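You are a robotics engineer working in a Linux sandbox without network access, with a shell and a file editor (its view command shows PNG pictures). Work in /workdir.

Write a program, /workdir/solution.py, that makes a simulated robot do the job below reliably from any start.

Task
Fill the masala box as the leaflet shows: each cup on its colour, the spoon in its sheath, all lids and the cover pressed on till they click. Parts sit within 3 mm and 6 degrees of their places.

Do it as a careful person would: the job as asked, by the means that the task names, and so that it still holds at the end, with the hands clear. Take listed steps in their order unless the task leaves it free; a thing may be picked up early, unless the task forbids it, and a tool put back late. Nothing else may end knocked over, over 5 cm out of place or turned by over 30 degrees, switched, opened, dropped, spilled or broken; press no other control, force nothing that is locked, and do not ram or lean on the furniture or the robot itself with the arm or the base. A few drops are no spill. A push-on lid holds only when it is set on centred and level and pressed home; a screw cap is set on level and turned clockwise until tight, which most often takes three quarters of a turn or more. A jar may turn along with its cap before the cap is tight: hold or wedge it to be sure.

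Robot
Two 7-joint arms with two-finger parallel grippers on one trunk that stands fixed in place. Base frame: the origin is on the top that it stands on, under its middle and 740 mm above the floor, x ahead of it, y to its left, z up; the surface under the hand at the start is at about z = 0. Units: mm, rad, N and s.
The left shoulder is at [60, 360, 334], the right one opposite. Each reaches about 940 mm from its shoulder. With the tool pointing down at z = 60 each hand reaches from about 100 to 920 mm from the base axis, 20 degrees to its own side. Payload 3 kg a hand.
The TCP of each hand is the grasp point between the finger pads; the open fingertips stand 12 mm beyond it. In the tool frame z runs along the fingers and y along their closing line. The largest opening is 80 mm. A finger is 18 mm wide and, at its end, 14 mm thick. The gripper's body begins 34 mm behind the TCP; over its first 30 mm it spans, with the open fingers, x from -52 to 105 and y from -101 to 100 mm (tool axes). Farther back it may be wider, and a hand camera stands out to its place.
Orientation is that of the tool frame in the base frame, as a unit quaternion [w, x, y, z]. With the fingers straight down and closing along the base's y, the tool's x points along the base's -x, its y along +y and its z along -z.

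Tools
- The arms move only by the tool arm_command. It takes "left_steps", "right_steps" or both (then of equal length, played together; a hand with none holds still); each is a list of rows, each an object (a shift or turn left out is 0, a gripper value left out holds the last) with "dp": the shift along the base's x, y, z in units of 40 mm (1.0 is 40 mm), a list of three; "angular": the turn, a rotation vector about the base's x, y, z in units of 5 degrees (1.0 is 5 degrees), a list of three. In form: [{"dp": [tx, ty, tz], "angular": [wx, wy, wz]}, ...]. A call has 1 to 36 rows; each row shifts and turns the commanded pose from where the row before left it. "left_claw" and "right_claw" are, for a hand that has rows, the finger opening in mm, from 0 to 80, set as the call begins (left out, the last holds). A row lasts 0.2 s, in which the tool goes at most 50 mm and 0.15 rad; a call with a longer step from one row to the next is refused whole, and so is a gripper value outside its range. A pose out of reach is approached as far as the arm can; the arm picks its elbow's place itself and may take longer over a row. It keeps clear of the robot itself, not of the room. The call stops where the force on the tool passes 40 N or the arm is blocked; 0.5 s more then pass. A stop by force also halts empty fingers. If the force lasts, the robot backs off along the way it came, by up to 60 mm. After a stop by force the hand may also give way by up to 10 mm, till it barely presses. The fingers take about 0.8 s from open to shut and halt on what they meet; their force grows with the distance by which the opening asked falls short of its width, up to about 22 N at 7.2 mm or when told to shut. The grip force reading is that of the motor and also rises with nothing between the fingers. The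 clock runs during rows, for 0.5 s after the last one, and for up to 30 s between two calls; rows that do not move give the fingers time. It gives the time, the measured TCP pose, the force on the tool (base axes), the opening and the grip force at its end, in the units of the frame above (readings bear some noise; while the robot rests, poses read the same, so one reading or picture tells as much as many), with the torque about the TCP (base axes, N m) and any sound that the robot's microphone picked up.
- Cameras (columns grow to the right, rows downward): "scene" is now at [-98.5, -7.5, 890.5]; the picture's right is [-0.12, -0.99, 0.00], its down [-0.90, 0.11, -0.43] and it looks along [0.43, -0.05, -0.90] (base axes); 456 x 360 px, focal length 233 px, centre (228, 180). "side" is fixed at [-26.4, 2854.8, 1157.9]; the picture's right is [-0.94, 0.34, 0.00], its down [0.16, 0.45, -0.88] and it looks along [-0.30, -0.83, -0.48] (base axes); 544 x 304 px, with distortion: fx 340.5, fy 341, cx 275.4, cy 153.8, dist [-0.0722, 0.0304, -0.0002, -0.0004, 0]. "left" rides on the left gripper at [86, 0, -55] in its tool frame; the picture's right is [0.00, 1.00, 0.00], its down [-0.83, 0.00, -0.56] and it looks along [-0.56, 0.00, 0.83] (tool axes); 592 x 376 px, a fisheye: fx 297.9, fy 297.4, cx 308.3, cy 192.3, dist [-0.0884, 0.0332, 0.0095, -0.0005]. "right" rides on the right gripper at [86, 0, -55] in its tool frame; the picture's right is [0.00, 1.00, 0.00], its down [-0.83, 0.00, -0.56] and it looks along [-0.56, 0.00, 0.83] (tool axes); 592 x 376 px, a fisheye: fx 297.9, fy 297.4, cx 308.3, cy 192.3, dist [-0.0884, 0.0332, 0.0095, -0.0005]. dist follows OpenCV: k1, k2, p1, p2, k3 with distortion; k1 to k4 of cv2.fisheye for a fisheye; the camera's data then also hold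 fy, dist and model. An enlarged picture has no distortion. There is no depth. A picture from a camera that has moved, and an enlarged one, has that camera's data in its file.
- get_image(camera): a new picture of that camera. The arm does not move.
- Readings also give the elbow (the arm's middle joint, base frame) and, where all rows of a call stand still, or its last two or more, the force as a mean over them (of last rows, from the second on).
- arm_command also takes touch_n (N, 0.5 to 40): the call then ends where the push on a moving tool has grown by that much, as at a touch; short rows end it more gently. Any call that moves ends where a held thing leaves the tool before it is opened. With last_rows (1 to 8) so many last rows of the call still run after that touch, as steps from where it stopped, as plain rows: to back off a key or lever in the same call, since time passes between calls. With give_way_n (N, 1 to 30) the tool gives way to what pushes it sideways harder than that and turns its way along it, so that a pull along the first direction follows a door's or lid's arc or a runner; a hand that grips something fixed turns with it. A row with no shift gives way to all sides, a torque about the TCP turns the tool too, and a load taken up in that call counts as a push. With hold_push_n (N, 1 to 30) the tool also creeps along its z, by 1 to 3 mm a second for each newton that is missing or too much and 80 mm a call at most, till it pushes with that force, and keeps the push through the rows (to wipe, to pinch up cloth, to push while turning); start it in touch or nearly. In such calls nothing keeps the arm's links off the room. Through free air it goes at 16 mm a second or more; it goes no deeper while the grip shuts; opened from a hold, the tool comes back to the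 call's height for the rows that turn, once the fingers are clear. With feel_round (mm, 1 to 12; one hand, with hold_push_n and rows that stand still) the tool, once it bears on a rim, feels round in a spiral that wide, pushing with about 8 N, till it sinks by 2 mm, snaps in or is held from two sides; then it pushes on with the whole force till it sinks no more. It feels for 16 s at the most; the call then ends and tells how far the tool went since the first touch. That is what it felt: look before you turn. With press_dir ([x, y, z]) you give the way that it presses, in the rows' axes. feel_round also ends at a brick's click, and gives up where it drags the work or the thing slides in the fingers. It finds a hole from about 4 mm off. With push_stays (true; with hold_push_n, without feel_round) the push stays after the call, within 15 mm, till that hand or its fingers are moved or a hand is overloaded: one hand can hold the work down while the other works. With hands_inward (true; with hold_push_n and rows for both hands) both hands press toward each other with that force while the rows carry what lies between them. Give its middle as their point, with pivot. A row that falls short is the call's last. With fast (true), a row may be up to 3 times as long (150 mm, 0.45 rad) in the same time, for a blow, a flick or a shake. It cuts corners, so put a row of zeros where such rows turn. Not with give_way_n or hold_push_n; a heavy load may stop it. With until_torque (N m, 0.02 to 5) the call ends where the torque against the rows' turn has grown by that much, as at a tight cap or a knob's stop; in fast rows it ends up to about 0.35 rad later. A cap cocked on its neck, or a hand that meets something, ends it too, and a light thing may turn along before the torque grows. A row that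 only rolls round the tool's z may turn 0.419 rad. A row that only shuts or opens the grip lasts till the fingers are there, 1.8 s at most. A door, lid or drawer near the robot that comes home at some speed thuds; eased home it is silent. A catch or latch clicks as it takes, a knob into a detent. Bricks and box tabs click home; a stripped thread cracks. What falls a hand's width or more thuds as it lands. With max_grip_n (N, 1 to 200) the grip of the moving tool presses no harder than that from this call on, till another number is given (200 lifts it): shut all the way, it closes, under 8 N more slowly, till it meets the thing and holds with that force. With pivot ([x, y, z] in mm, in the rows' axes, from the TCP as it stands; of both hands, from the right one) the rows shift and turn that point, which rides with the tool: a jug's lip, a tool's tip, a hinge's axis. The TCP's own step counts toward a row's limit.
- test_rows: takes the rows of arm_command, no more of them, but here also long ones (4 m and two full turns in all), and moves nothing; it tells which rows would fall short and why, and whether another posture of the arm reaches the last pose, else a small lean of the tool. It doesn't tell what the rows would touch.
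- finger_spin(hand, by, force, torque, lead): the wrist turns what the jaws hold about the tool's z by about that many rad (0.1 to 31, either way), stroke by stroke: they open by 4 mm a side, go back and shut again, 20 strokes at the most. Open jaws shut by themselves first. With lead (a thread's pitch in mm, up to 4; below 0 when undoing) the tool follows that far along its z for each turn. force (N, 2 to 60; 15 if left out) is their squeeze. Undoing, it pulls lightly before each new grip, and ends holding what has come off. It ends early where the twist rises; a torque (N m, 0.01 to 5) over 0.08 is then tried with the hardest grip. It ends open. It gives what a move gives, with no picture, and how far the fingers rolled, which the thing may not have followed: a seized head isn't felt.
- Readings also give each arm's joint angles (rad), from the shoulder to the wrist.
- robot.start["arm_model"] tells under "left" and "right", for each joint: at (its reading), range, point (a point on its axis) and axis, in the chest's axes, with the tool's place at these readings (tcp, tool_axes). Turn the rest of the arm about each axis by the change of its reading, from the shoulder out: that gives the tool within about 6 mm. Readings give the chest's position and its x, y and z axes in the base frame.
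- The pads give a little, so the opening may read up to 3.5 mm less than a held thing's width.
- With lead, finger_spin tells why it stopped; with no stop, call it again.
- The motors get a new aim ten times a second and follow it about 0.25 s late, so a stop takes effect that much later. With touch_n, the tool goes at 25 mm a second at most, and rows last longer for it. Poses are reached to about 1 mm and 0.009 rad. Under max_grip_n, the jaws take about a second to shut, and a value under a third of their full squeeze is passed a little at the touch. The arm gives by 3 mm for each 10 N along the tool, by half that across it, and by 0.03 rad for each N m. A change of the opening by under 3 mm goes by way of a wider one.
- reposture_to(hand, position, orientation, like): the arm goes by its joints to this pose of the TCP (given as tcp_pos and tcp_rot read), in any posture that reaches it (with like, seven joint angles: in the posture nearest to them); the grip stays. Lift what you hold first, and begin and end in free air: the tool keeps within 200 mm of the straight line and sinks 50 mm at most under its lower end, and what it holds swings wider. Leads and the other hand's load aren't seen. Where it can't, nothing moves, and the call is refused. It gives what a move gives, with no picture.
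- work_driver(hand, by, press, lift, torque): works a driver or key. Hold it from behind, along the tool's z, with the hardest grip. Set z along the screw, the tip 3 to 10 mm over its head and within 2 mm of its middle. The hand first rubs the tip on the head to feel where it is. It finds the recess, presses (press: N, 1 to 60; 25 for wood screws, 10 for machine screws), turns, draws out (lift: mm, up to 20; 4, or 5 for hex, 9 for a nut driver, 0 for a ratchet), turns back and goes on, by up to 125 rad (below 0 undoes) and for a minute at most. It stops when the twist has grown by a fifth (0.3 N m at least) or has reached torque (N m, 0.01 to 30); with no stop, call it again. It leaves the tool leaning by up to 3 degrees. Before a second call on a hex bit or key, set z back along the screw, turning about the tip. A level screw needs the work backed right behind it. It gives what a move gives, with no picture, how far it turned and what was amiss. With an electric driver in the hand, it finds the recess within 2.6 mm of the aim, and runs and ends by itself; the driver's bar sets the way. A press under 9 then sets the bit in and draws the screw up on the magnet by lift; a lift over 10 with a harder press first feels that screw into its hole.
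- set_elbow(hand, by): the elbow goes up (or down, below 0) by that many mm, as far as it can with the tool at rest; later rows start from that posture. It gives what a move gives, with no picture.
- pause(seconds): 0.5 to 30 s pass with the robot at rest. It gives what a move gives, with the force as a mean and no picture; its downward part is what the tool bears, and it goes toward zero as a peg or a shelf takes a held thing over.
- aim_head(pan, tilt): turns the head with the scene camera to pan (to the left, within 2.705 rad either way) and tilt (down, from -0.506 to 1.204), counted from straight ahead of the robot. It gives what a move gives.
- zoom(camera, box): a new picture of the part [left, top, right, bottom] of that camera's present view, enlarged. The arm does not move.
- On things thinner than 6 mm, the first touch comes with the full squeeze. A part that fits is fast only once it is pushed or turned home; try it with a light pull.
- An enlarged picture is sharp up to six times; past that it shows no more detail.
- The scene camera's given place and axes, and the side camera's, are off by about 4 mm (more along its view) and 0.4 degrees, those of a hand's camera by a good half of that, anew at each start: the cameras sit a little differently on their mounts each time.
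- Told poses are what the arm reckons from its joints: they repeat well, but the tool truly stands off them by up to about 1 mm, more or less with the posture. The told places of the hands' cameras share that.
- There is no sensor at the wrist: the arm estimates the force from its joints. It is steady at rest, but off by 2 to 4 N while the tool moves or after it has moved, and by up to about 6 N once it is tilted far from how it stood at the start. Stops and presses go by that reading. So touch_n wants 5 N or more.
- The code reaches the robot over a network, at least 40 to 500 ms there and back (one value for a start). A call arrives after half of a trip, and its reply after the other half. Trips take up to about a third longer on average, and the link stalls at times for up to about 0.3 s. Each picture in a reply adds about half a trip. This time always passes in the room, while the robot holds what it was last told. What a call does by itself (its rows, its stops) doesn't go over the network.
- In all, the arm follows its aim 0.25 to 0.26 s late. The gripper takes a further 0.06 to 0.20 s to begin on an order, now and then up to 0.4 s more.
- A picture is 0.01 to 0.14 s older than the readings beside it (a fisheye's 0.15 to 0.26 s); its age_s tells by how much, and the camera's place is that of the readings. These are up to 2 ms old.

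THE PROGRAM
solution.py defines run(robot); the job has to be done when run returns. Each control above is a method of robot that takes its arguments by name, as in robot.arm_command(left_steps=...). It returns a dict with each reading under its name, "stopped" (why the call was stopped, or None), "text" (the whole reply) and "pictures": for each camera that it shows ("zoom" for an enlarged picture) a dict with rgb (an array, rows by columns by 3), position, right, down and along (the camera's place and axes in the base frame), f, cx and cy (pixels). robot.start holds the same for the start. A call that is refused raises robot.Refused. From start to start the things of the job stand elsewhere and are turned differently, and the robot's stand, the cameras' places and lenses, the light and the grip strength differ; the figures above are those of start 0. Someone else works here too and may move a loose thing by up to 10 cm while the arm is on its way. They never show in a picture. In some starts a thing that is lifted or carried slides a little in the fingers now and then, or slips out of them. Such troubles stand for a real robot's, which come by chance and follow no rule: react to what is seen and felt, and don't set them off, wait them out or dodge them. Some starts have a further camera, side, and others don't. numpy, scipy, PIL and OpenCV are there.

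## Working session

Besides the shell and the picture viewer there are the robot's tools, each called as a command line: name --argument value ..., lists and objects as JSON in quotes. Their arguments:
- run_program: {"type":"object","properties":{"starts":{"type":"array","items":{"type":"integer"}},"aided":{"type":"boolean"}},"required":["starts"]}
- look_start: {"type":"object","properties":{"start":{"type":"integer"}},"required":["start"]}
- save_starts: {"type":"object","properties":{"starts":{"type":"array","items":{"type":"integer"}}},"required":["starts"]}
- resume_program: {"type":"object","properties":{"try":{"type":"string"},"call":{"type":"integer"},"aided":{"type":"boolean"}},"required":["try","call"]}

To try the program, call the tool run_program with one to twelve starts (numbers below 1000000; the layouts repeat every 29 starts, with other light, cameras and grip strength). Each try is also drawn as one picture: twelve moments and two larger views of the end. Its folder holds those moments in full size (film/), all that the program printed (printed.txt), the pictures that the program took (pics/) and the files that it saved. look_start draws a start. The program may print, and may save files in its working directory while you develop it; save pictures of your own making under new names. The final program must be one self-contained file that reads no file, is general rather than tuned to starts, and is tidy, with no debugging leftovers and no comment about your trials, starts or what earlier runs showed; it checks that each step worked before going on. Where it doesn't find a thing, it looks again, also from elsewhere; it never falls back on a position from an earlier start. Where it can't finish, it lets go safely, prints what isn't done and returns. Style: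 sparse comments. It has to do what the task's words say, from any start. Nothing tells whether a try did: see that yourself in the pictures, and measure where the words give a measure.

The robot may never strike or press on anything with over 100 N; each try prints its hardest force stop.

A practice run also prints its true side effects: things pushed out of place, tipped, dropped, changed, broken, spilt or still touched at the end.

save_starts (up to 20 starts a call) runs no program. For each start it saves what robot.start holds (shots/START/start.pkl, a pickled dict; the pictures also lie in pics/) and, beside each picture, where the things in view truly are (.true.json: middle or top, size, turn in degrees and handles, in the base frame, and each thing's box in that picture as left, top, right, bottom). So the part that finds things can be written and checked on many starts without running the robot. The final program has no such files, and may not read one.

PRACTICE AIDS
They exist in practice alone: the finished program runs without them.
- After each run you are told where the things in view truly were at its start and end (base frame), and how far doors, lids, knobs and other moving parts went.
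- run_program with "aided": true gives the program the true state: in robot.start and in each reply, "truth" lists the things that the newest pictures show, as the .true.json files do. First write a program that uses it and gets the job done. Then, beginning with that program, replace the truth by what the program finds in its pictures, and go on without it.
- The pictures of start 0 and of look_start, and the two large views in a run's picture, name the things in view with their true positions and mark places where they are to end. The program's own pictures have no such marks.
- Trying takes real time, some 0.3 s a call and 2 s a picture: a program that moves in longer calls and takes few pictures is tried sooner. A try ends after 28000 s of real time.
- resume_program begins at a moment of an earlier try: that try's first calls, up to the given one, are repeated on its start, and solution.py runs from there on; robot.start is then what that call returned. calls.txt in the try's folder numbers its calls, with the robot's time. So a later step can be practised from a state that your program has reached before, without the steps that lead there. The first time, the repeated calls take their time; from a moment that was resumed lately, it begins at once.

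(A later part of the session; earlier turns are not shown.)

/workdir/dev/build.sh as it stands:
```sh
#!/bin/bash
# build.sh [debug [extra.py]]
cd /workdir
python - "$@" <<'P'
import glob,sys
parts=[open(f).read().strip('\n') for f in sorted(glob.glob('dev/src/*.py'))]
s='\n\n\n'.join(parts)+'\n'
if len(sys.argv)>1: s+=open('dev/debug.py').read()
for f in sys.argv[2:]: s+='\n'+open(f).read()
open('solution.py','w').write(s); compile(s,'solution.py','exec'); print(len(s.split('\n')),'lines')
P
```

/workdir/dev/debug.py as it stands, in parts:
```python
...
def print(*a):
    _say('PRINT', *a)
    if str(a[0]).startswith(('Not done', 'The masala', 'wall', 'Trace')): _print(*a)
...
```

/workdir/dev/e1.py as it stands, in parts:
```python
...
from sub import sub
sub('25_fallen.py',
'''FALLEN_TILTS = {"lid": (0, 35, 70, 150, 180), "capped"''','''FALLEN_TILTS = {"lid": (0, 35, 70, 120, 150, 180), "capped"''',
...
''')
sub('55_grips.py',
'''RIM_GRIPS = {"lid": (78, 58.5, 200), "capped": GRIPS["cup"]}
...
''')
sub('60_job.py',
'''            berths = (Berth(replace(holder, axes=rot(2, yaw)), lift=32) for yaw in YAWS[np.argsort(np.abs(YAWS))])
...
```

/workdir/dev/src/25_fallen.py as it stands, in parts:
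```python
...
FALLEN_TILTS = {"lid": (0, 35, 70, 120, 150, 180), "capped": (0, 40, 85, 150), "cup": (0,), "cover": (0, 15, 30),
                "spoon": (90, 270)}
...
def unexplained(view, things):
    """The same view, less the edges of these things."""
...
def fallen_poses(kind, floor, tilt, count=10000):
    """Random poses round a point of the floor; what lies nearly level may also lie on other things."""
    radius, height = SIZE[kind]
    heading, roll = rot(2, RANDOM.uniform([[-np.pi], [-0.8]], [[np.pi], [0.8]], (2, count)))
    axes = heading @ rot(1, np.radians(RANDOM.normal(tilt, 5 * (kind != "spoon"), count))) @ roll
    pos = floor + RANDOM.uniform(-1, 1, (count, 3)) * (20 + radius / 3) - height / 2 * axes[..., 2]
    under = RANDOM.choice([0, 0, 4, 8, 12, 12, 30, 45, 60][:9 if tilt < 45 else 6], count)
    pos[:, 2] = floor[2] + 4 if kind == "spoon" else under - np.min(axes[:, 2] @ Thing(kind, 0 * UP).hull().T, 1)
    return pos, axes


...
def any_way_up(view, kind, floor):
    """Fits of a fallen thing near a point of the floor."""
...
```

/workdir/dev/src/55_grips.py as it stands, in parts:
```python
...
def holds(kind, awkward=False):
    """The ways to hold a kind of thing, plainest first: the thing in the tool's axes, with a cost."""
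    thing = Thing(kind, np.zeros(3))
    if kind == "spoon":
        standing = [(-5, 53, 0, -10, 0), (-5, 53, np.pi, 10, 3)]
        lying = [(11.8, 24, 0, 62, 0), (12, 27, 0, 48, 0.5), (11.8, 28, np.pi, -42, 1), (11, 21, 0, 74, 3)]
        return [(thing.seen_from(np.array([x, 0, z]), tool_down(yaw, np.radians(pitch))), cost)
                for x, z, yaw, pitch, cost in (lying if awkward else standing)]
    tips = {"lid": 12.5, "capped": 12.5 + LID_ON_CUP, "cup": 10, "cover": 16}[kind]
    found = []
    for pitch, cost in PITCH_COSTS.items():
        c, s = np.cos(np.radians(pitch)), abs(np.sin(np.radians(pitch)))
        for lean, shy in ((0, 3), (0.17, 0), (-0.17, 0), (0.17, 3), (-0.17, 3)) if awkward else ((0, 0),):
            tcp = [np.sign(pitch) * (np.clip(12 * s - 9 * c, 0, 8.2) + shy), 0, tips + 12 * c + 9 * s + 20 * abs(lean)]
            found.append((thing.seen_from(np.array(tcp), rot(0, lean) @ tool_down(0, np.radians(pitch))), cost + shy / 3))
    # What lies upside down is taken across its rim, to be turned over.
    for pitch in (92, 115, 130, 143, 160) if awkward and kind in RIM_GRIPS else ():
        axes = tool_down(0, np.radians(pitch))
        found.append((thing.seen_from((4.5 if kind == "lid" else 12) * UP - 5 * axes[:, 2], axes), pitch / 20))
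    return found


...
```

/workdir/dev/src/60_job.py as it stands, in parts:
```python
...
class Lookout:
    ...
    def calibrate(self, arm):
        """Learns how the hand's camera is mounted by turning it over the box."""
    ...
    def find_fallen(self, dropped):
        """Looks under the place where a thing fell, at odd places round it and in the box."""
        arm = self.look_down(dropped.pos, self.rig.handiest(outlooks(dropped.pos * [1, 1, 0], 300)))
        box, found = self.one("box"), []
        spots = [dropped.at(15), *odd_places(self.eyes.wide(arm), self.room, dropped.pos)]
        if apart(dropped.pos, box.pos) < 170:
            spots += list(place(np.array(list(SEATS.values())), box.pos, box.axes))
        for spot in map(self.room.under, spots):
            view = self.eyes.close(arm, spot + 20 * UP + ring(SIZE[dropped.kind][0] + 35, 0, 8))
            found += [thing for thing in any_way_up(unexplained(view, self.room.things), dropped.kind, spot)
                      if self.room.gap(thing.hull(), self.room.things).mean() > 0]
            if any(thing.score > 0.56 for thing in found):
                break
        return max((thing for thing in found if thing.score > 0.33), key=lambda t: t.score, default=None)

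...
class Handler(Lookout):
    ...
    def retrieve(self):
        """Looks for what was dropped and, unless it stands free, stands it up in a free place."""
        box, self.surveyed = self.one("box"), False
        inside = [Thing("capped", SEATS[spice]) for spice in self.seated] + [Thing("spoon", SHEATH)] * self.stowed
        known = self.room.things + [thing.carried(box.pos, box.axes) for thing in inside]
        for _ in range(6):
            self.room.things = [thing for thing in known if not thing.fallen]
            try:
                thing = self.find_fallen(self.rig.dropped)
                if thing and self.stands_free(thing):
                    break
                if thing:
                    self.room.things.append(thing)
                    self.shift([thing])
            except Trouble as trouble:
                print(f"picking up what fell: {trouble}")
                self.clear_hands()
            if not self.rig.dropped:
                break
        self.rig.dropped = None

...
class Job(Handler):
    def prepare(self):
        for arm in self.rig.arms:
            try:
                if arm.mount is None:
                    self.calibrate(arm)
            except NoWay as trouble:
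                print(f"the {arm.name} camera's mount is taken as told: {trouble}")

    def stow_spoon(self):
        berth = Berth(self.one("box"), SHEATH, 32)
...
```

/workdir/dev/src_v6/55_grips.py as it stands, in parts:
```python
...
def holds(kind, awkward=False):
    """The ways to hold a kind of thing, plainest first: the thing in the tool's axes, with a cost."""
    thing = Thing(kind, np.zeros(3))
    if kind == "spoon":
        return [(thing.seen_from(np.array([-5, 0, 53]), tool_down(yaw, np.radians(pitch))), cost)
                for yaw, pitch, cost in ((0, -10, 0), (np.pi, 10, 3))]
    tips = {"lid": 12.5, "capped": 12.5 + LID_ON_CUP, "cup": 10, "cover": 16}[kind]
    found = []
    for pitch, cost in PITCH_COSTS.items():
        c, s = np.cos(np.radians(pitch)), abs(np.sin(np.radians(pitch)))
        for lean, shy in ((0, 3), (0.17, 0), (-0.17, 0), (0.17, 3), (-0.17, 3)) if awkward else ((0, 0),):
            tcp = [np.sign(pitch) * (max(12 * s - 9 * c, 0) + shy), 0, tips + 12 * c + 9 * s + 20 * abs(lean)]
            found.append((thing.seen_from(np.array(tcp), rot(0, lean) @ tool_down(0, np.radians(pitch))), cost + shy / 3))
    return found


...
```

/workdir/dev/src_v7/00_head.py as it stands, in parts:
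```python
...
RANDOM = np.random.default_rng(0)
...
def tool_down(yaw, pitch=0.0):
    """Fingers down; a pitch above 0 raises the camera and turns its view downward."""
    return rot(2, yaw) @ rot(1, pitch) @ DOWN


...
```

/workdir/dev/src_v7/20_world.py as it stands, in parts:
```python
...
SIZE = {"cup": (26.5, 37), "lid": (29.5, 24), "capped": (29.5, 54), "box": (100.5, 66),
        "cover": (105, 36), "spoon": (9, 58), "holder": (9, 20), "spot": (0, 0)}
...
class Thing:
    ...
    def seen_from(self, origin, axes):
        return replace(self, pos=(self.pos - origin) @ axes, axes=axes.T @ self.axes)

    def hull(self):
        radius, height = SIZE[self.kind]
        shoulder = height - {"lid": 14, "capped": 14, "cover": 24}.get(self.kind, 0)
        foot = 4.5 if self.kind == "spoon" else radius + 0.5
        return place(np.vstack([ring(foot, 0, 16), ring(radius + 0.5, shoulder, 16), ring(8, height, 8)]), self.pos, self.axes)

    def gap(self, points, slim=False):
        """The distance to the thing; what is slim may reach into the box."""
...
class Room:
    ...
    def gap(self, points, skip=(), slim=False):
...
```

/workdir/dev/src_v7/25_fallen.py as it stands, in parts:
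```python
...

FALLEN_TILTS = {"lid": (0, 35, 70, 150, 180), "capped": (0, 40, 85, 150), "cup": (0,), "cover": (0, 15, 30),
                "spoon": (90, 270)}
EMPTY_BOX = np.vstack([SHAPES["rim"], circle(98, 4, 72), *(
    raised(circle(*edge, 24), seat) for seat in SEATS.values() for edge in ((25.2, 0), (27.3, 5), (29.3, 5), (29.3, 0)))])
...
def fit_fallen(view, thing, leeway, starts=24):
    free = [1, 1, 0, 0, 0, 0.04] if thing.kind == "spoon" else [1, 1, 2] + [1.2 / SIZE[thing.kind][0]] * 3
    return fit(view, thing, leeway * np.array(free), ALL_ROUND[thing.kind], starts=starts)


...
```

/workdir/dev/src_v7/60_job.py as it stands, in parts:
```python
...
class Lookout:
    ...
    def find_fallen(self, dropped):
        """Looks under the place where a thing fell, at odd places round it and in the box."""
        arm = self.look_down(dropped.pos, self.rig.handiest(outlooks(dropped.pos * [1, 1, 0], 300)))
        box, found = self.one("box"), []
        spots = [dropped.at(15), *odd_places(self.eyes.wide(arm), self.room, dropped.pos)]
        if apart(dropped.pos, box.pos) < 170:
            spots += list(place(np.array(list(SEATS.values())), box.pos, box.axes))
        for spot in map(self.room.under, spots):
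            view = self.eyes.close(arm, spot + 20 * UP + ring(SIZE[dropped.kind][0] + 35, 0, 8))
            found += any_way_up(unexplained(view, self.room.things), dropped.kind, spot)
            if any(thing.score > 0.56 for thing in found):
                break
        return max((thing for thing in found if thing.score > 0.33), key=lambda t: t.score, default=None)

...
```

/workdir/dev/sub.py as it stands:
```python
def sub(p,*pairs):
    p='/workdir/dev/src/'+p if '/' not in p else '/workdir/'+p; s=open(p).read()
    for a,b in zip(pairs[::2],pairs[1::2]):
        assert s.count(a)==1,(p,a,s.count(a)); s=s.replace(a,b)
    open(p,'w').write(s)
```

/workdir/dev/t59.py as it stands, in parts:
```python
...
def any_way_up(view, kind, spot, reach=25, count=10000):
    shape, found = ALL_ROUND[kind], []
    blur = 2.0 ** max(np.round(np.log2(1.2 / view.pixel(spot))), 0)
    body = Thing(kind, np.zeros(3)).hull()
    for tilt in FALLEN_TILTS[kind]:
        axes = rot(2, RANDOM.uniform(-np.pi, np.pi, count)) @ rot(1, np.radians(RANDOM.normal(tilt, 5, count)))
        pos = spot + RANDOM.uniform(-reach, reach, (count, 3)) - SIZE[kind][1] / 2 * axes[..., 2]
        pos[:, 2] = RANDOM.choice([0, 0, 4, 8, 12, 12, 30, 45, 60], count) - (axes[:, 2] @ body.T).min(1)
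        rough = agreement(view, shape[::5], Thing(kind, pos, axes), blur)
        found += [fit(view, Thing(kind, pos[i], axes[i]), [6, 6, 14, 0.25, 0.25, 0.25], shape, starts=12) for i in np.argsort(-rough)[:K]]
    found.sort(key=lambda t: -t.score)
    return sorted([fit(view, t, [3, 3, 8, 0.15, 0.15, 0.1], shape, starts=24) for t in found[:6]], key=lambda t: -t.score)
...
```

```bash
cd /workdir; cp -r dev/src dev/src_v8_spoon; cp dev/src_v7/*.py dev/src/; cat > dev/e2.py <<'E'
import sys; sys.path.insert(0,'/workdir/dev')
from sub import sub
sub('25_fallen.py',
'''FALLEN_TILTS = {"lid": (0, 35, 70, 150, 180), "capped": (0, 40, 85, 150), "cup": (0,), "cover": (0, 15, 30),
                "spoon": (90, 270)}
''','''FALLEN_TILTS = {"lid": (0, 35, 70, 120, 150, 180), "capped": (0, 40, 85, 150), "cup": (0,), "cover": (0, 15, 30)}
''',
'''np.radians(RANDOM.normal(tilt, 5 * (kind != "spoon"), count)))''','''np.radians(RANDOM.normal(tilt, 5, count)))''',
'''floor[2] + 4 if kind == "spoon" else under''','under',
'''    free = [1, 1, 0, 0, 0, 0.04] if thing.kind == "spoon" else [1, 1, 2] + [1.2 / SIZE[thing.kind][0]] * 3
''','''    free = [1, 1, 2] + [1.2 / SIZE[thing.kind][0]] * 3
''')
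sub('55_grips.py',
'''        standing = [(-5, 53, 0, -10, 0), (-5, 53, np.pi, 10, 3)]
        lying = [(np.cos(yaw) * x, 48.5, yaw, pitch, cost) for yaw in (0, np.pi)
                 for x, pitch, cost in ((10.4, 65, 0), (-10.6, -47, 1), (9.6, 76, 3))]
        return [(thing.seen_from(np.array([x, 0, z]), tool_down(yaw, np.radians(pitch))), cost)
                for x, z, yaw, pitch, cost in (lying if awkward else standing)]
''','''        return [(thing.seen_from(np.array([-5, 0, 53]), tool_down(yaw, np.radians(pitch))), cost)
                for yaw, pitch, cost in ((0, -10, 0), (np.pi, 10, 3))]
''')
sub('60_job.py',
'''            if arm.mount is None:
                self.calibrate(arm)
''','''            try:
                if arm.mount is None:
                    self.calibrate(arm)
            except NoWay as trouble:
                print(f"the {arm.name} camera's mount is taken as told: {trouble}")
''',
'''            found += any_way_up(unexplained(view, self.room.things), dropped.kind, spot)
''','''            found += [thing for thing in any_way_up(unexplained(view, self.room.things), dropped.kind, spot)
                      if self.room.gap(thing.hull(), skip=self.room.things).mean() > 0]
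''',
'''        for _ in range(6):
            self.room.things = [thing for thing in known if not thing.fallen]
''','''        for _ in range(6 if self.rig.dropped.kind in FALLEN_TILTS else 0):
            self.room.things = [thing for thing in known if not thing.fallen]
''')
E
python dev/e2.py; grep -n "cannot get there" -B12 runs/033_start506/log.txt | cut -c1-220 | tail -22;  grep -n "cannot get there" -B8 runs/033_start512/log.txt | cut -c1-220 | tail -12
```

```text
18-        <lid [ 222.9 -298.9   -0.5] t0.0 s0.52>
19-        <holder [249.   -3.3  12. ] t0.0 s0.75>
20-        <spoon [249.   -3.3  12. ] t0.0 y0.0 s0.75> -840.0 745.0 [ 540. -400.   35.]
21-[ 83  94] calibrate -> None left [-1.  -0.1  3.1] [-0.7  1.3  0.2]
22-[ 95 115] calibrate -> None right [ 2.  -1.2 -1.8] [ 1.8 -2.7  0.5]
23-[ 95 115] choose -> (left, <spoon [ 4.3  0.  53.1] t170.0 y180.0 s0.00>, <spoon [249.   -3.3  12. ] t0.0 y0.0 s0.75>) pitch -10
24-[ 95 115] pick (left, <spoon [ 4.3  0.  53.1] t170.0 y180.0 s0.00>, <spoon [249.   -3.3  12. ] t0.0 y0.0 s0.75>)
25-[ 96 117]   grip -> 28.1 
26-[102 126]   measure -> <spoon [252.4  -5.6  11.9] t0.3 y0.3 s0.60>  err [ 0.2 -0.6 -0.1] tilt 0 yaw 0.0
27-[105 130]   lower -> 0.9 way [247.1  -5.7  64.9] lean 10 yaw 0 off [-0.1  0.4  0.9] F [-1.1  0.6  0.8]
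28-[106 132]   grip -> 15.9 
29-[107 134] set_in (left, B<box [ 386.3 -190.5    0. ] t0.0 y2.9 s0.77>)
30:[107 134] PRINT spoon in its sheath: the left arm cannot get there
22-[ 93 122] calibrate -> None right [-1.3  0.2 -1.1] [ 1.1 -1.6 -0.1]
23-[ 93 122] choose -> (left, <spoon [ 4.3  0.  53.1] t170.0 y180.0 s0.00>, <spoon [252.3  24.9  12. ] t0.0 y0.0 s0.64>) pitch -10
24-[ 93 122] pick (left, <spoon [ 4.3  0.  53.1] t170.0 y180.0 s0.00>, <spoon [252.3  24.9  12. ] t0.0 y0.0 s0.64>)
25-[ 94 124]   grip -> 28.0 
26-[101 136]   measure -> <spoon [252.7  24.4  12.1] t0.2 y-0.3 s0.58>  err [ 0.6 -0.7  0.1] tilt 0 yaw -1.0
27-[104 141]   lower -> -0.5 way [247.5  24.3  65.1] lean 10 yaw -0 off [ 0.2 -0.3 -0.5] F [0.5 0.1 1.3]
28-[105 142]   grip -> 16.0 
29-[106 145] set_in (left, B<box [ 379.6 -142.5    0. ] t0.0 y-1.0 s0.75>)
30:[106 145] PRINT spoon in its sheath: the left arm cannot get there
```

```bash
cd /workdir; dev/build.sh debug
```

```text
1914 lines
```

run_program --starts '[3001,3002,3003,3004,3005,3006,3007,3008,3009,3010,3011,3012]'

```text
start 3001: the program ran to its end; ended at 627 s after 431 calls; force stops 0; side effects: none; picture: runs/034_start3001/film.png
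truly, at the start (base frame, mm): masala box middle [377.0, -273.0, 33.0], turned -84.0 degrees; salt cup middle [410.0, 44.0, 31.0], turned 80.0 degrees; turmeric cup middle [170.0, -115.0, 19.0], turned 83.0 degrees; pepper cup middle [349.0, -99.0, 28.0], turned 147.0 degrees; chilli cup middle [283.0, 244.0, 19.0], turned -41.0 degrees; cardamom cup middle [489.0, -83.0, 31.0], turned -117.0 degrees; coriander cup middle [483.0, 138.0, 31.0], turned 135.0 degrees; fenugreek cup middle [545.0, 226.0, 19.0], turned 156.0 degrees; spice spoon middle [252.0, -55.0, 41.0], turned -90.0 degrees; cup lid middle [377.0, 151.0, 24.0], turned -71.0 degrees; cup lid middle [413.0, 240.0, 12.0], turned 170.0 degrees; cup lid middle [259.0, 136.0, 24.0], turned -145.0 degrees; cup lid middle [157.0, 179.0, 12.0], turned -60.0 degrees; cup lid middle [191.0, -354.0, 12.0], turned -29.0 degrees; cup lid middle [263.0, -740.0, 12.0], turned 94.0 degrees; window cover middle [418.0, -565.0, 30.0], turned -90.0 degrees
truly, at the end (base frame, mm): masala box middle [378.0, -273.0, 33.0], turned -84.0 degrees; salt cup middle [379.0, -272.0, 23.0], turned 116.0 degrees; turmeric cup middle [384.0, -337.0, 23.0], turned 149.0 degrees; pepper cup middle [437.0, -298.0, 23.0], turned 170.0 degrees; chilli cup middle [430.0, -235.0, 23.0], turned -4.0 degrees; cardamom cup middle [372.0, -210.0, 23.0], turned -170.0 degrees; coriander cup middle [320.0, -246.0, 23.0], turned 161.0 degrees; fenugreek cup middle [327.0, -311.0, 23.0], turned -39.0 degrees; spice spoon middle [463.0, -264.0, 33.0], turned -84.0 degrees; cup lid middle [379.0, -272.0, 46.0], turned -45.0 degrees; cup lid middle [437.0, -298.0, 46.0], turned -24.0 degrees; cup lid middle [372.0, -210.0, 46.0], turned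 -159.0 degrees; cup lid middle [384.0, -337.0, 46.0], turned 46.0 degrees; cup lid middle [327.0, -311.0, 46.0], turned -133.0 degrees; cup lid middle [320.0, -246.0, 46.0], turned -63.0 degrees; cup lid middle [430.0, -235.0, 46.0], turned -180.0 degrees
The masala box is filled and closed.
wall 980 cpu 88 calls 430 rss 190

start 3002: the program ran to its end; ended at 772 s after 503 calls; force stops 0; side effects: none; picture: runs/034_start3002/film.png
truly, at the start (base frame, mm): masala box middle [334.0, -256.0, 33.0], turned 15.0 degrees; salt cup middle [562.0, 36.0, 19.0], turned 80.0 degrees; turmeric cup middle [174.0, 72.0, 19.0], turned -19.0 degrees; pepper cup middle [324.0, 229.0, 19.0], turned -127.0 degrees; chilli cup middle [463.0, -19.0, 31.0], turned -19.0 degrees; cardamom cup middle [545.0, 147.0, 25.0], turned -150.0 degrees; coriander cup middle [378.0, 75.0, 31.0], turned 6.0 degrees; fenugreek cup middle [374.0, -64.0, 31.0], turned 76.0 degrees; cup lid middle [177.0, 194.0, 12.0], turned 88.0 degrees; cup lid middle [268.0, 59.0, 24.0], turned 57.0 degrees; cup lid middle [458.0, 241.0, 12.0], turned -43.0 degrees; cup lid middle [193.0, -46.0, 19.0], turned 77.0 degrees; cup lid middle [164.0, -488.0, 12.0], turned 45.0 degrees; cup lid middle [341.0, -450.0, 24.0], turned -102.0 degrees; cup lid middle [265.0, -680.0, 24.0], turned -104.0 degrees; window cover middle [459.0, -632.0, 29.0], turned 74.0 degrees
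truly, at the end (base frame, mm): masala box middle [335.0, -256.0, 33.0], turned 15.0 degrees; salt cup middle [335.0, -256.0, 23.0], turned 35.0 degrees; turmeric cup middle [396.0, -238.0, 23.0], turned -34.0 degrees; pepper cup middle [351.0, -193.0, 23.0], turned -42.0 degrees; chilli cup middle [289.0, -211.0, 23.0], turned -24.0 degrees; cardamom cup middle [273.0, -273.0, 23.0], turned 144.0 degrees; coriander cup middle [318.0, -318.0, 23.0], turned 72.0 degrees; fenugreek cup middle [381.0, -301.0, 23.0], turned 11.0 degrees; spice spoon middle [312.0, -174.0, 33.0], turned 15.0 degrees; cup lid middle [381.0, -301.0, 46.0], turned 53.0 degrees; cup lid middle [289.0, -211.0, 46.0], turned 42.0 degrees; cup lid middle [335.0, -256.0, 46.0], turned -88.0 degrees; cup lid middle [273.0, -273.0, 46.0], turned 143.0 degrees; cup lid middle [318.0, -318.0, 46.0], turned -139.0 degrees; cup lid middle [396.0, -238.0, 46.0], turned -57.0 degrees; cup lid middle [351.0, -193.0, 46.0], turned 1.0 degrees
The masala box is filled and closed.
wall 1099 cpu 125 calls 503 rss 196

start 3003: the program ran to its end; ended at 1389 s after 1030 calls; force stops 0; side effects: none; picture: runs/034_start3003/film.png
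truly, at the start (base frame, mm): masala box middle [389.0, -159.0, 33.0], turned 178.0 degrees; salt cup middle [487.0, 5.0, 31.0], turned -90.0 degrees; turmeric cup middle [208.0, -82.0, 19.0], turned 130.0 degrees; pepper cup middle [414.0, 109.0, 31.0], turned 74.0 degrees; chilli cup middle [324.0, -5.0, 31.0], turned -166.0 degrees; cardamom cup middle [487.0, 205.0, 31.0], turned -90.0 degrees; coriander cup middle [325.0, 221.0, 31.0], turned -178.0 degrees; fenugreek cup middle [583.0, 141.0, 19.0], turned 65.0 degrees; cup lid middle [487.0, 291.0, 12.0], turned -49.0 degrees; cup lid middle [323.0, 119.0, 24.0], turned 118.0 degrees; cup lid middle [207.0, 243.0, 19.0], turned -46.0 degrees; cup lid middle [224.0, 59.0, 24.0], turned -2.0 degrees; cup lid middle [196.0, -219.0, 12.0], turned -31.0 degrees; cup lid middle [344.0, -315.0, 20.0], turned 91.0 degrees; cup lid middle [299.0, -653.0, 12.0], turned 144.0 degrees; window cover middle [408.0, -475.0, 30.0], turned -90.0 degrees
truly, at the end (base frame, mm): masala box middle [389.0, -159.0, 33.0], turned 178.0 degrees; salt cup middle [487.0, 5.0, 31.0], turned -90.0 degrees; turmeric cup middle [208.0, -82.0, 19.0], turned 130.0 degrees; pepper cup middle [414.0, 109.0, 31.0], turned 74.0 degrees; chilli cup middle [324.0, -5.0, 31.0], turned -166.0 degrees; cardamom cup middle [487.0, 205.0, 31.0], turned -90.0 degrees; coriander cup middle [325.0, 221.0, 31.0], turned -178.0 degrees; fenugreek cup middle [583.0, 141.0, 19.0], turned 65.0 degrees; spice spoon middle [246.0, 25.0, 16.0], turned 124.0 degrees; cup lid middle [487.0, 291.0, 12.0], turned -49.0 degrees; cup lid middle [323.0, 119.0, 24.0], turned 118.0 degrees; cup lid middle [207.0, 243.0, 19.0], turned -46.0 degrees; cup lid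 middle [224.0, 59.0, 24.0], turned -2.0 degrees; cup lid middle [196.0, -219.0, 12.0], turned -31.0 degrees; cup lid middle [344.0, -315.0, 20.0], turned 91.0 degrees; cup lid middle [299.0, -653.0, 12.0], turned 144.0 degrees
Not done: spoon in its sheath; salt cup capped and seated; chilli cup capped and seated; pepper cup capped and seated; cardamom cup capped and seated; turmeric cup capped and seated; fenugreek cup capped and seated; coriander cup capped and seated; cover pressed on
wall 1976 cpu 331 calls 1030 rss 189

start 3004: the program ran to its end; ended at 715 s after 377 calls; force stops 0; side effects: none; picture: runs/034_start3004/film.png
truly, at the start (base frame, mm): masala box middle [366.0, -117.0, 33.0], turned 2.0 degrees; salt cup middle [563.0, 196.0, 19.0], turned 55.0 degrees; turmeric cup middle [363.0, 331.0, 19.0], turned 169.0 degrees; pepper cup middle [517.0, 341.0, 19.0], turned -52.0 degrees; chilli cup middle [176.0, 205.0, 19.0], turned -98.0 degrees; cardamom cup middle [468.0, 145.0, 31.0], turned 47.0 degrees; coriander cup middle [265.0, 334.0, 19.0], turned 24.0 degrees; fenugreek cup middle [308.0, 68.0, 31.0], turned -36.0 degrees; spice spoon middle [252.0, 45.0, 41.0], turned -90.0 degrees; cup lid middle [192.0, 73.0, 18.0], turned -103.0 degrees; cup lid middle [375.0, 225.0, 24.0], turned 173.0 degrees; cup lid middle [398.0, 49.0, 24.0], turned 104.0 degrees; cup lid middle [195.0, -30.0, 12.0], turned -133.0 degrees; cup lid middle [230.0, -419.0, 24.0], turned -27.0 degrees; cup lid middle [271.0, -604.0, 20.0], turned 36.0 degrees; window cover middle [412.0, -407.0, 30.0], turned 0.0 degrees
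truly, at the end (base frame, mm): masala box middle [366.0, -117.0, 33.0], turned 2.0 degrees; salt cup middle [366.0, -118.0, 23.0], turned 47.0 degrees; turmeric cup middle [430.0, -115.0, 23.0], turned -159.0 degrees; pepper cup middle [395.0, -61.0, 23.0], turned -180.0 degrees; chilli cup middle [332.0, -63.0, 23.0], turned -35.0 degrees; cardamom cup middle [301.0, -121.0, 23.0], turned 59.0 degrees; coriander cup middle [335.0, -175.0, 23.0], turned 87.0 degrees; fenugreek cup middle [400.0, -172.0, 23.0], turned 27.0 degrees; spice spoon middle [363.0, -33.0, 33.0], turned 5.0 degrees; cup lid middle [430.0, -115.0, 46.0], turned -131.0 degrees; cup lid middle [301.0, -121.0, 46.0], turned -165.0 degrees; cup lid middle [366.0, -118.0, 46.0], turned 107.0 degrees; cup lid middle [395.0, -61.0, 46.0], turned 139.0 degrees; cup lid middle [335.0, -175.0, 46.0], turned 36.0 degrees; cup lid middle [400.0, -172.0, 46.0], turned 138.0 degrees; cup lid middle [332.0, -63.0, 46.0], turned 50.0 degrees
The masala box is filled and closed.
wall 956 cpu 78 calls 377 rss 190

start 3005: the program ran to its end; ended at 691 s after 414 calls; force stops 0; side effects: none; picture: runs/034_start3005/film.png
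truly, at the start (base frame, mm): masala box middle [372.0, -245.0, 33.0], turned -90.0 degrees; salt cup middle [323.0, -101.0, 27.0], turned 30.0 degrees; turmeric cup middle [337.0, 50.0, 31.0], turned 138.0 degrees; pepper cup middle [219.0, 19.0, 31.0], turned 14.0 degrees; chilli cup middle [316.0, 157.0, 31.0], turned -168.0 degrees; cardamom cup middle [554.0, 142.0, 19.0], turned -135.0 degrees; coriander cup middle [232.0, 110.0, 31.0], turned -170.0 degrees; fenugreek cup middle [492.0, 51.0, 31.0], turned 83.0 degrees; cup lid middle [526.0, 236.0, 12.0], turned 173.0 degrees; cup lid middle [435.0, 249.0, 12.0], turned 171.0 degrees; cup lid middle [175.0, 203.0, 12.0], turned -111.0 degrees; cup lid middle [170.0, -146.0, 12.0], turned -125.0 degrees; cup lid middle [195.0, -294.0, 12.0], turned 31.0 degrees; cup lid middle [363.0, -414.0, 24.0], turned -55.0 degrees; window cover middle [480.0, -610.0, 29.0], turned -160.0 degrees; cover board middle [372.0, -545.0, 6.0], turned -90.0 degrees
truly, at the end (base frame, mm): masala box middle [373.0, -245.0, 33.0], turned -90.0 degrees; salt cup middle [373.0, -246.0, 23.0], turned 33.0 degrees; turmeric cup middle [373.0, -309.0, 23.0], turned 168.0 degrees; pepper cup middle [429.0, -278.0, 23.0], turned -146.0 degrees; chilli cup middle [429.0, -214.0, 23.0], turned 162.0 degrees; cardamom cup middle [374.0, -181.0, 23.0], turned 14.0 degrees; coriander cup middle [318.0, -214.0, 23.0], turned -121.0 degrees; fenugreek cup middle [318.0, -277.0, 23.0], turned 62.0 degrees; spice spoon middle [458.0, -246.0, 33.0], turned -90.0 degrees; cup lid middle [429.0, -214.0, 46.0], turned -167.0 degrees; cup lid middle [373.0, -246.0, 46.0], turned -50.0 degrees; cup lid middle [374.0, -181.0, 46.0], turned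 -2.0 degrees; cup lid middle [429.0, -278.0, 46.0], turned 35.0 degrees; cup lid middle [318.0, -214.0, 46.0], turned 122.0 degrees; cup lid middle [318.0, -277.0, 46.0], turned -29.0 degrees; cup lid middle [373.0, -309.0, 46.0], turned 85.0 degrees
The masala box is filled and closed.
wall 1037 cpu 94 calls 414 rss 189

start 3006: the program ran to its end; ended at 693 s after 397 calls; force stops 0; side effects: none; picture: runs/034_start3006/film.png
truly, at the start (base frame, mm): masala box middle [379.0, -142.0, 33.0], turned -91.0 degrees; salt cup middle [489.0, 227.0, 31.0], turned 37.0 degrees; turmeric cup middle [159.0, 182.0, 19.0], turned -46.0 degrees; pepper cup middle [390.0, 13.0, 31.0], turned 69.0 degrees; chilli cup middle [545.0, 144.0, 26.0], turned 175.0 degrees; cardamom cup middle [585.0, 272.0, 19.0], turned -140.0 degrees; coriander cup middle [302.0, 317.0, 19.0], turned 53.0 degrees; fenugreek cup middle [210.0, -94.0, 19.0], turned 151.0 degrees; spice spoon middle [252.0, 25.0, 41.0], turned -91.0 degrees; cup lid middle [331.0, 234.0, 24.0], turned -91.0 degrees; cup lid middle [331.0, 156.0, 24.0], turned -91.0 degrees; cup lid middle [440.0, 340.0, 12.0], turned -15.0 degrees; cup lid middle [160.0, 35.0, 12.0], turned 5.0 degrees; cup lid middle [288.0, -633.0, 12.0], turned -3.0 degrees; cup lid middle [229.0, -325.0, 24.0], turned -49.0 degrees; window cover middle [420.0, -438.0, 30.0], turned -90.0 degrees
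truly, at the end (base frame, mm): masala box middle [380.0, -142.0, 33.0], turned -91.0 degrees; salt cup middle [379.0, -141.0, 23.0], turned -4.0 degrees; turmeric cup middle [379.0, -206.0, 23.0], turned 53.0 degrees; pepper cup middle [434.0, -174.0, 23.0], turned -2.0 degrees; chilli cup middle [436.0, -111.0, 23.0], turned 24.0 degrees; cardamom cup middle [381.0, -77.0, 23.0], turned 139.0 degrees; coriander cup middle [325.0, -109.0, 23.0], turned 22.0 degrees; fenugreek cup middle [324.0, -172.0, 23.0], turned 121.0 degrees; spice spoon middle [465.0, -143.0, 33.0], turned -91.0 degrees; cup lid middle [379.0, -206.0, 46.0], turned -22.0 degrees; cup lid middle [436.0, -111.0, 46.0], turned -122.0 degrees; cup lid middle [379.0, -141.0, 46.0], turned -116.0 degrees; cup lid middle [381.0, -77.0, 46.0], turned -56.0 degrees; cup lid middle [434.0, -174.0, 46.0], turned 16.0 degrees; cup lid middle [325.0, -109.0, 46.0], turned -119.0 degrees; cup lid middle [324.0, -172.0, 46.0], turned 67.0 degrees
The masala box is filled and closed.
wall 953 cpu 83 calls 392 rss 191

start 3007: the program ran to its end; ended at 732 s after 457 calls; force stops 0; side effects: none; picture: runs/034_start3007/film.png
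truly, at the start (base frame, mm): masala box middle [294.0, -45.0, 33.0], turned 42.0 degrees; salt cup middle [494.0, 169.0, 31.0], turned -173.0 degrees; turmeric cup middle [408.0, 155.0, 31.0], turned -90.0 degrees; pepper cup middle [534.0, 434.0, 19.0], turned -50.0 degrees; chilli cup middle [238.0, 226.0, 31.0], turned -45.0 degrees; cardamom cup middle [238.0, 434.0, 19.0], turned 176.0 degrees; coriander cup middle [365.0, 333.0, 31.0], turned -69.0 degrees; fenugreek cup middle [324.0, 170.0, 31.0], turned -105.0 degrees; spice spoon middle [252.0, 145.0, 41.0], turned -90.0 degrees; cup lid middle [375.0, 443.0, 12.0], turned -38.0 degrees; cup lid middle [412.0, 246.0, 24.0], turned 175.0 degrees; cup lid middle [203.0, 326.0, 20.0], turned -87.0 degrees; cup lid middle [494.0, 273.0, 24.0], turned 0.0 degrees; cup lid middle [174.0, -249.0, 12.0], turned 7.0 degrees; cup lid middle [265.0, -385.0, 24.0], turned 104.0 degrees; cup lid middle [300.0, -522.0, 12.0], turned 74.0 degrees
truly, at the end (base frame, mm): masala box middle [294.0, -47.0, 33.0], turned 38.0 degrees; salt cup middle [294.0, -47.0, 23.0], turned -178.0 degrees; turmeric cup middle [345.0, -7.0, 23.0], turned -112.0 degrees; pepper cup middle [285.0, 16.0, 23.0], turned -151.0 degrees; chilli cup middle [235.0, -22.0, 23.0], turned -87.0 degrees; cardamom cup middle [245.0, -86.0, 23.0], turned -156.0 degrees; coriander cup middle [304.0, -109.0, 23.0], turned 29.0 degrees; fenugreek cup middle [354.0, -70.0, 23.0], turned -116.0 degrees; spice spoon middle [241.0, 21.0, 33.0], turned 38.0 degrees; cup lid middle [285.0, 16.0, 46.0], turned -130.0 degrees; cup lid middle [235.0, -22.0, 46.0], turned 64.0 degrees; cup lid middle [304.0, -109.0, 46.0], turned -35.0 degrees; cup lid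 middle [294.0, -47.0, 46.0], turned -7.0 degrees; cup lid middle [245.0, -86.0, 46.0], turned 5.0 degrees; cup lid middle [354.0, -70.0, 46.0], turned -128.0 degrees; cup lid middle [345.0, -7.0, 46.0], turned 172.0 degrees
The masala box is filled and closed.
wall 1049 cpu 97 calls 455 rss 192

start 3008: the program ran to its end; ended at 752 s after 488 calls; force stops 0; side effects: none; picture: runs/034_start3008/film.png
truly, at the start (base frame, mm): masala box middle [400.0, -158.0, 33.0], turned -87.0 degrees; salt cup middle [406.0, 190.0, 31.0], turned -13.0 degrees; turmeric cup middle [580.0, 214.0, 19.0], turned 179.0 degrees; pepper cup middle [170.0, 230.0, 19.0], turned -51.0 degrees; chilli cup middle [229.0, 149.0, 31.0], turned -95.0 degrees; cardamom cup middle [566.0, 293.0, 19.0], turned 5.0 degrees; coriander cup middle [225.0, 337.0, 19.0], turned 33.0 degrees; fenugreek cup middle [460.0, 97.0, 31.0], turned 80.0 degrees; cup lid middle [261.0, 233.0, 24.0], turned -123.0 degrees; cup lid middle [440.0, 336.0, 12.0], turned 100.0 degrees; cup lid middle [570.0, 117.0, 12.0], turned 87.0 degrees; cup lid middle [401.0, 18.0, 24.0], turned 77.0 degrees; cup lid middle [213.0, -40.0, 12.0], turned 171.0 degrees; cup lid middle [207.0, -308.0, 19.0], turned -162.0 degrees; window cover middle [424.0, -494.0, 30.0], turned -76.0 degrees; masala leaflet middle [642.0, -145.0, 133.0], turned -90.0 degrees
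truly, at the end (base frame, mm): masala box middle [401.0, -158.0, 33.0], turned -88.0 degrees; salt cup middle [401.0, -158.0, 23.0], turned -41.0 degrees; turmeric cup middle [404.0, -222.0, 23.0], turned 101.0 degrees; pepper cup middle [458.0, -187.0, 23.0], turned -79.0 degrees; chilli cup middle [454.0, -124.0, 23.0], turned -162.0 degrees; cardamom cup middle [399.0, -94.0, 23.0], turned -73.0 degrees; coriander cup middle [344.0, -129.0, 23.0], turned 97.0 degrees; fenugreek cup middle [347.0, -192.0, 23.0], turned 132.0 degrees; spice spoon middle [486.0, -154.0, 33.0], turned -88.0 degrees; cup lid middle [458.0, -187.0, 46.0], turned 159.0 degrees; cup lid middle [454.0, -124.0, 46.0], turned 15.0 degrees; cup lid middle [347.0, -192.0, 46.0], turned 110.0 degrees; cup lid middle [401.0, -158.0, 46.0], turned 59.0 degrees; cup lid middle [399.0, -94.0, 46.0], turned 114.0 degrees; cup lid middle [344.0, -129.0, 46.0], turned -144.0 degrees; cup lid middle [404.0, -222.0, 46.0], turned 180.0 degrees
The masala box is filled and closed.
wall 1044 cpu 100 calls 488 rss 193

start 3009: the program ran to its end; ended at 579 s after 396 calls; force stops 0; side effects: none; picture: runs/034_start3009/film.png
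truly, at the start (base frame, mm): masala box middle [372.0, -245.0, 33.0], turned -90.0 degrees; salt cup middle [447.0, -104.0, 26.0], turned 84.0 degrees; turmeric cup middle [177.0, 199.0, 19.0], turned -16.0 degrees; pepper cup middle [327.0, -73.0, 31.0], turned 170.0 degrees; chilli cup middle [437.0, 96.0, 31.0], turned 103.0 degrees; cardamom cup middle [521.0, 188.0, 31.0], turned 32.0 degrees; coriander cup middle [576.0, 78.0, 19.0], turned -70.0 degrees; fenugreek cup middle [165.0, -269.0, 19.0], turned -134.0 degrees; spice spoon middle [252.0, -55.0, 41.0], turned -90.0 degrees; cup lid middle [329.0, 155.0, 24.0], turned -90.0 degrees; cup lid middle [281.0, 251.0, 12.0], turned -63.0 degrees; cup lid middle [166.0, -86.0, 12.0], turned -167.0 degrees; cup lid middle [257.0, 18.0, 24.0], turned -62.0 degrees; cup lid middle [212.0, -453.0, 23.0], turned 162.0 degrees; cup lid middle [308.0, -390.0, 21.0], turned -94.0 degrees; cup lid middle [185.0, -656.0, 12.0], turned 142.0 degrees
truly, at the end (base frame, mm): masala box middle [372.0, -245.0, 33.0], turned -90.0 degrees; salt cup middle [372.0, -245.0, 23.0], turned 67.0 degrees; turmeric cup middle [372.0, -308.0, 23.0], turned 54.0 degrees; pepper cup middle [428.0, -277.0, 23.0], turned 19.0 degrees; chilli cup middle [427.0, -214.0, 23.0], turned -57.0 degrees; cardamom cup middle [372.0, -181.0, 23.0], turned 162.0 degrees; coriander cup middle [316.0, -213.0, 23.0], turned 129.0 degrees; fenugreek cup middle [316.0, -277.0, 23.0], turned -83.0 degrees; spice spoon middle [457.0, -245.0, 33.0], turned -89.0 degrees; cup lid middle [428.0, -277.0, 46.0], turned 110.0 degrees; cup lid middle [372.0, -181.0, 46.0], turned 27.0 degrees; cup lid middle [427.0, -214.0, 46.0], turned 53.0 degrees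; cup lid middle [372.0, -245.0, 46.0], turned 18.0 degrees; cup lid middle [316.0, -277.0, 46.0], turned -66.0 degrees; cup lid middle [316.0, -213.0, 46.0], turned -5.0 degrees; cup lid middle [372.0, -308.0, 46.0], turned -148.0 degrees
The masala box is filled and closed.
wall 916 cpu 77 calls 395 rss 189

start 3010: the program ran to its end; ended at 610 s after 390 calls; force stops 0; side effects: none; picture: runs/034_start3010/film.png
truly, at the start (base frame, mm): masala box middle [390.0, -72.0, 33.0], turned -88.0 degrees; salt cup middle [501.0, 418.0, 25.0], turned -54.0 degrees; turmeric cup middle [383.0, 175.0, 31.0], turned 42.0 degrees; pepper cup middle [497.0, 121.0, 31.0], turned 83.0 degrees; chilli cup middle [239.0, 440.0, 19.0], turned 90.0 degrees; cardamom cup middle [571.0, 325.0, 19.0], turned 1.0 degrees; coriander cup middle [373.0, 451.0, 19.0], turned -135.0 degrees; fenugreek cup middle [169.0, 257.0, 19.0], turned 169.0 degrees; cup lid middle [415.0, 310.0, 24.0], turned 178.0 degrees; cup lid middle [329.0, 277.0, 24.0], turned -90.0 degrees; cup lid middle [265.0, 361.0, 24.0], turned 81.0 degrees; cup lid middle [252.0, 265.0, 24.0], turned -90.0 degrees; cup lid middle [185.0, -233.0, 18.0], turned -77.0 degrees; cup lid middle [207.0, -58.0, 12.0], turned 128.0 degrees; cup lid middle [266.0, -403.0, 24.0], turned 26.0 degrees; window cover middle [472.0, -419.0, 30.0], turned -80.0 degrees
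truly, at the end (base frame, mm): masala box middle [390.0, -72.0, 33.0], turned -88.0 degrees; salt cup middle [389.0, -72.0, 23.0], turned -124.0 degrees; turmeric cup middle [391.0, -136.0, 23.0], turned 74.0 degrees; pepper cup middle [445.0, -102.0, 23.0], turned 84.0 degrees; chilli cup middle [445.0, -38.0, 23.0], turned -19.0 degrees; cardamom cup middle [388.0, -7.0, 23.0], turned 53.0 degrees; coriander cup middle [333.0, -42.0, 23.0], turned 146.0 degrees; fenugreek cup middle [335.0, -105.0, 23.0], turned 130.0 degrees; spice spoon middle [475.0, -70.0, 33.0], turned -88.0 degrees; cup lid middle [389.0, -72.0, 46.0], turned 109.0 degrees; cup lid middle [445.0, -38.0, 46.0], turned -128.0 degrees; cup lid middle [391.0, -136.0, 46.0], turned 123.0 degrees; cup lid middle [388.0, -7.0, 46.0], turned -128.0 degrees; cup lid middle [335.0, -105.0, 46.0], turned -175.0 degrees; cup lid middle [445.0, -102.0, 46.0], turned 130.0 degrees; cup lid middle [333.0, -42.0, 46.0], turned -54.0 degrees
The masala box is filled and closed.
wall 904 cpu 81 calls 390 rss 190

start 3011: the program ran to its end; ended at 564 s after 379 calls; force stops 0; side effects: none; picture: runs/034_start3011/film.png
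truly, at the start (base frame, mm): masala box middle [419.0, -226.0, 33.0], turned 81.0 degrees; salt cup middle [465.0, 45.0, 31.0], turned 117.0 degrees; turmeric cup middle [288.0, -3.0, 31.0], turned -7.0 degrees; pepper cup middle [580.0, 64.0, 19.0], turned -22.0 degrees; chilli cup middle [385.0, 246.0, 19.0], turned 139.0 degrees; cardamom cup middle [264.0, 214.0, 26.0], turned 148.0 degrees; coriander cup middle [490.0, 224.0, 25.0], turned -79.0 degrees; fenugreek cup middle [199.0, 50.0, 25.0], turned 123.0 degrees; spice spoon middle [252.0, -55.0, 41.0], turned -90.0 degrees; cup lid middle [583.0, 149.0, 12.0], turned 22.0 degrees; cup lid middle [329.0, 77.0, 24.0], turned -90.0 degrees; cup lid middle [165.0, -121.0, 12.0], turned 81.0 degrees; cup lid middle [192.0, -231.0, 12.0], turned -7.0 degrees; cup lid middle [479.0, -391.0, 21.0], turned 105.0 degrees; cup lid middle [250.0, -339.0, 12.0], turned 35.0 degrees; cup lid middle [232.0, -699.0, 19.0], turned 144.0 degrees
truly, at the end (base frame, mm): masala box middle [419.0, -226.0, 33.0], turned 81.0 degrees; salt cup middle [420.0, -226.0, 23.0], turned 69.0 degrees; turmeric cup middle [429.0, -163.0, 23.0], turned -76.0 degrees; pepper cup middle [369.0, -187.0, 23.0], turned -30.0 degrees; chilli cup middle [360.0, -250.0, 23.0], turned -169.0 degrees; cardamom cup middle [410.0, -289.0, 23.0], turned 158.0 degrees; coriander cup middle [470.0, -266.0, 23.0], turned -77.0 degrees; fenugreek cup middle [479.0, -203.0, 23.0], turned -173.0 degrees; spice spoon middle [335.0, -214.0, 33.0], turned 81.0 degrees; cup lid middle [420.0, -226.0, 46.0], turned -25.0 degrees; cup lid middle [360.0, -250.0, 46.0], turned 11.0 degrees; cup lid middle [369.0, -187.0, 46.0], turned 73.0 degrees;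 cup lid middle [429.0, -163.0, 46.0], turned -105.0 degrees; cup lid middle [470.0, -266.0, 46.0], turned 95.0 degrees; cup lid middle [479.0, -203.0, 46.0], turned 57.0 degrees; cup lid middle [410.0, -289.0, 46.0], turned 177.0 degrees
The masala box is filled and closed.
wall 872 cpu 81 calls 379 rss 191

start 3012: the program ran to its end; ended at 792 s after 493 calls; force stops 0; side effects: none; picture: runs/034_start3012/film.png
truly, at the start (base frame, mm): masala box middle [394.0, -231.0, 33.0], turned -97.0 degrees; salt cup middle [459.0, 50.0, 31.0], turned -158.0 degrees; turmeric cup middle [163.0, 8.0, 19.0], turned 69.0 degrees; pepper cup middle [419.0, -43.0, 31.0], turned 1.0 degrees; chilli cup middle [526.0, 180.0, 31.0], turned 122.0 degrees; cardamom cup middle [572.0, 25.0, 19.0], turned 112.0 degrees; coriander cup middle [325.0, -43.0, 31.0], turned -140.0 degrees; fenugreek cup middle [284.0, 74.0, 31.0], turned 9.0 degrees; spice spoon middle [252.0, -55.0, 41.0], turned -90.0 degrees; cup lid middle [429.0, 247.0, 12.0], turned 159.0 degrees; cup lid middle [332.0, 233.0, 12.0], turned -76.0 degrees; cup lid middle [184.0, 179.0, 12.0], turned 92.0 degrees; cup lid middle [215.0, -134.0, 12.0], turned -39.0 degrees; cup lid middle [179.0, -292.0, 12.0], turned -158.0 degrees; cup lid middle [252.0, -402.0, 24.0], turned -47.0 degrees; cup lid middle [169.0, -652.0, 12.0], turned 50.0 degrees
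truly, at the end (base frame, mm): masala box middle [395.0, -232.0, 33.0], turned -97.0 degrees; salt cup middle [394.0, -232.0, 23.0], turned -136.0 degrees; turmeric cup middle [386.0, -296.0, 23.0], turned 51.0 degrees; pepper cup middle [445.0, -270.0, 23.0], turned -166.0 degrees; chilli cup middle [453.0, -208.0, 23.0], turned -46.0 degrees; cardamom cup middle [403.0, -168.0, 23.0], turned 114.0 degrees; coriander cup middle [344.0, -193.0, 23.0], turned -115.0 degrees; fenugreek cup middle [335.0, -256.0, 23.0], turned 61.0 degrees; spice spoon middle [479.0, -243.0, 33.0], turned -97.0 degrees; cup lid middle [394.0, -232.0, 46.0], turned 134.0 degrees; cup lid middle [445.0, -270.0, 46.0], turned 76.0 degrees; cup lid middle [403.0, -168.0, 46.0], turned -176.0 degrees; cup lid middle [453.0, -208.0, 46.0], turned -177.0 degrees; cup lid middle [344.0, -193.0, 46.0], turned -113.0 degrees; cup lid middle [335.0, -256.0, 46.0], turned -65.0 degrees; cup lid middle [386.0, -296.0, 46.0], turned 142.0 degrees
The masala box is filled and closed.
wall 1152 cpu 124 calls 493 rss 283
```

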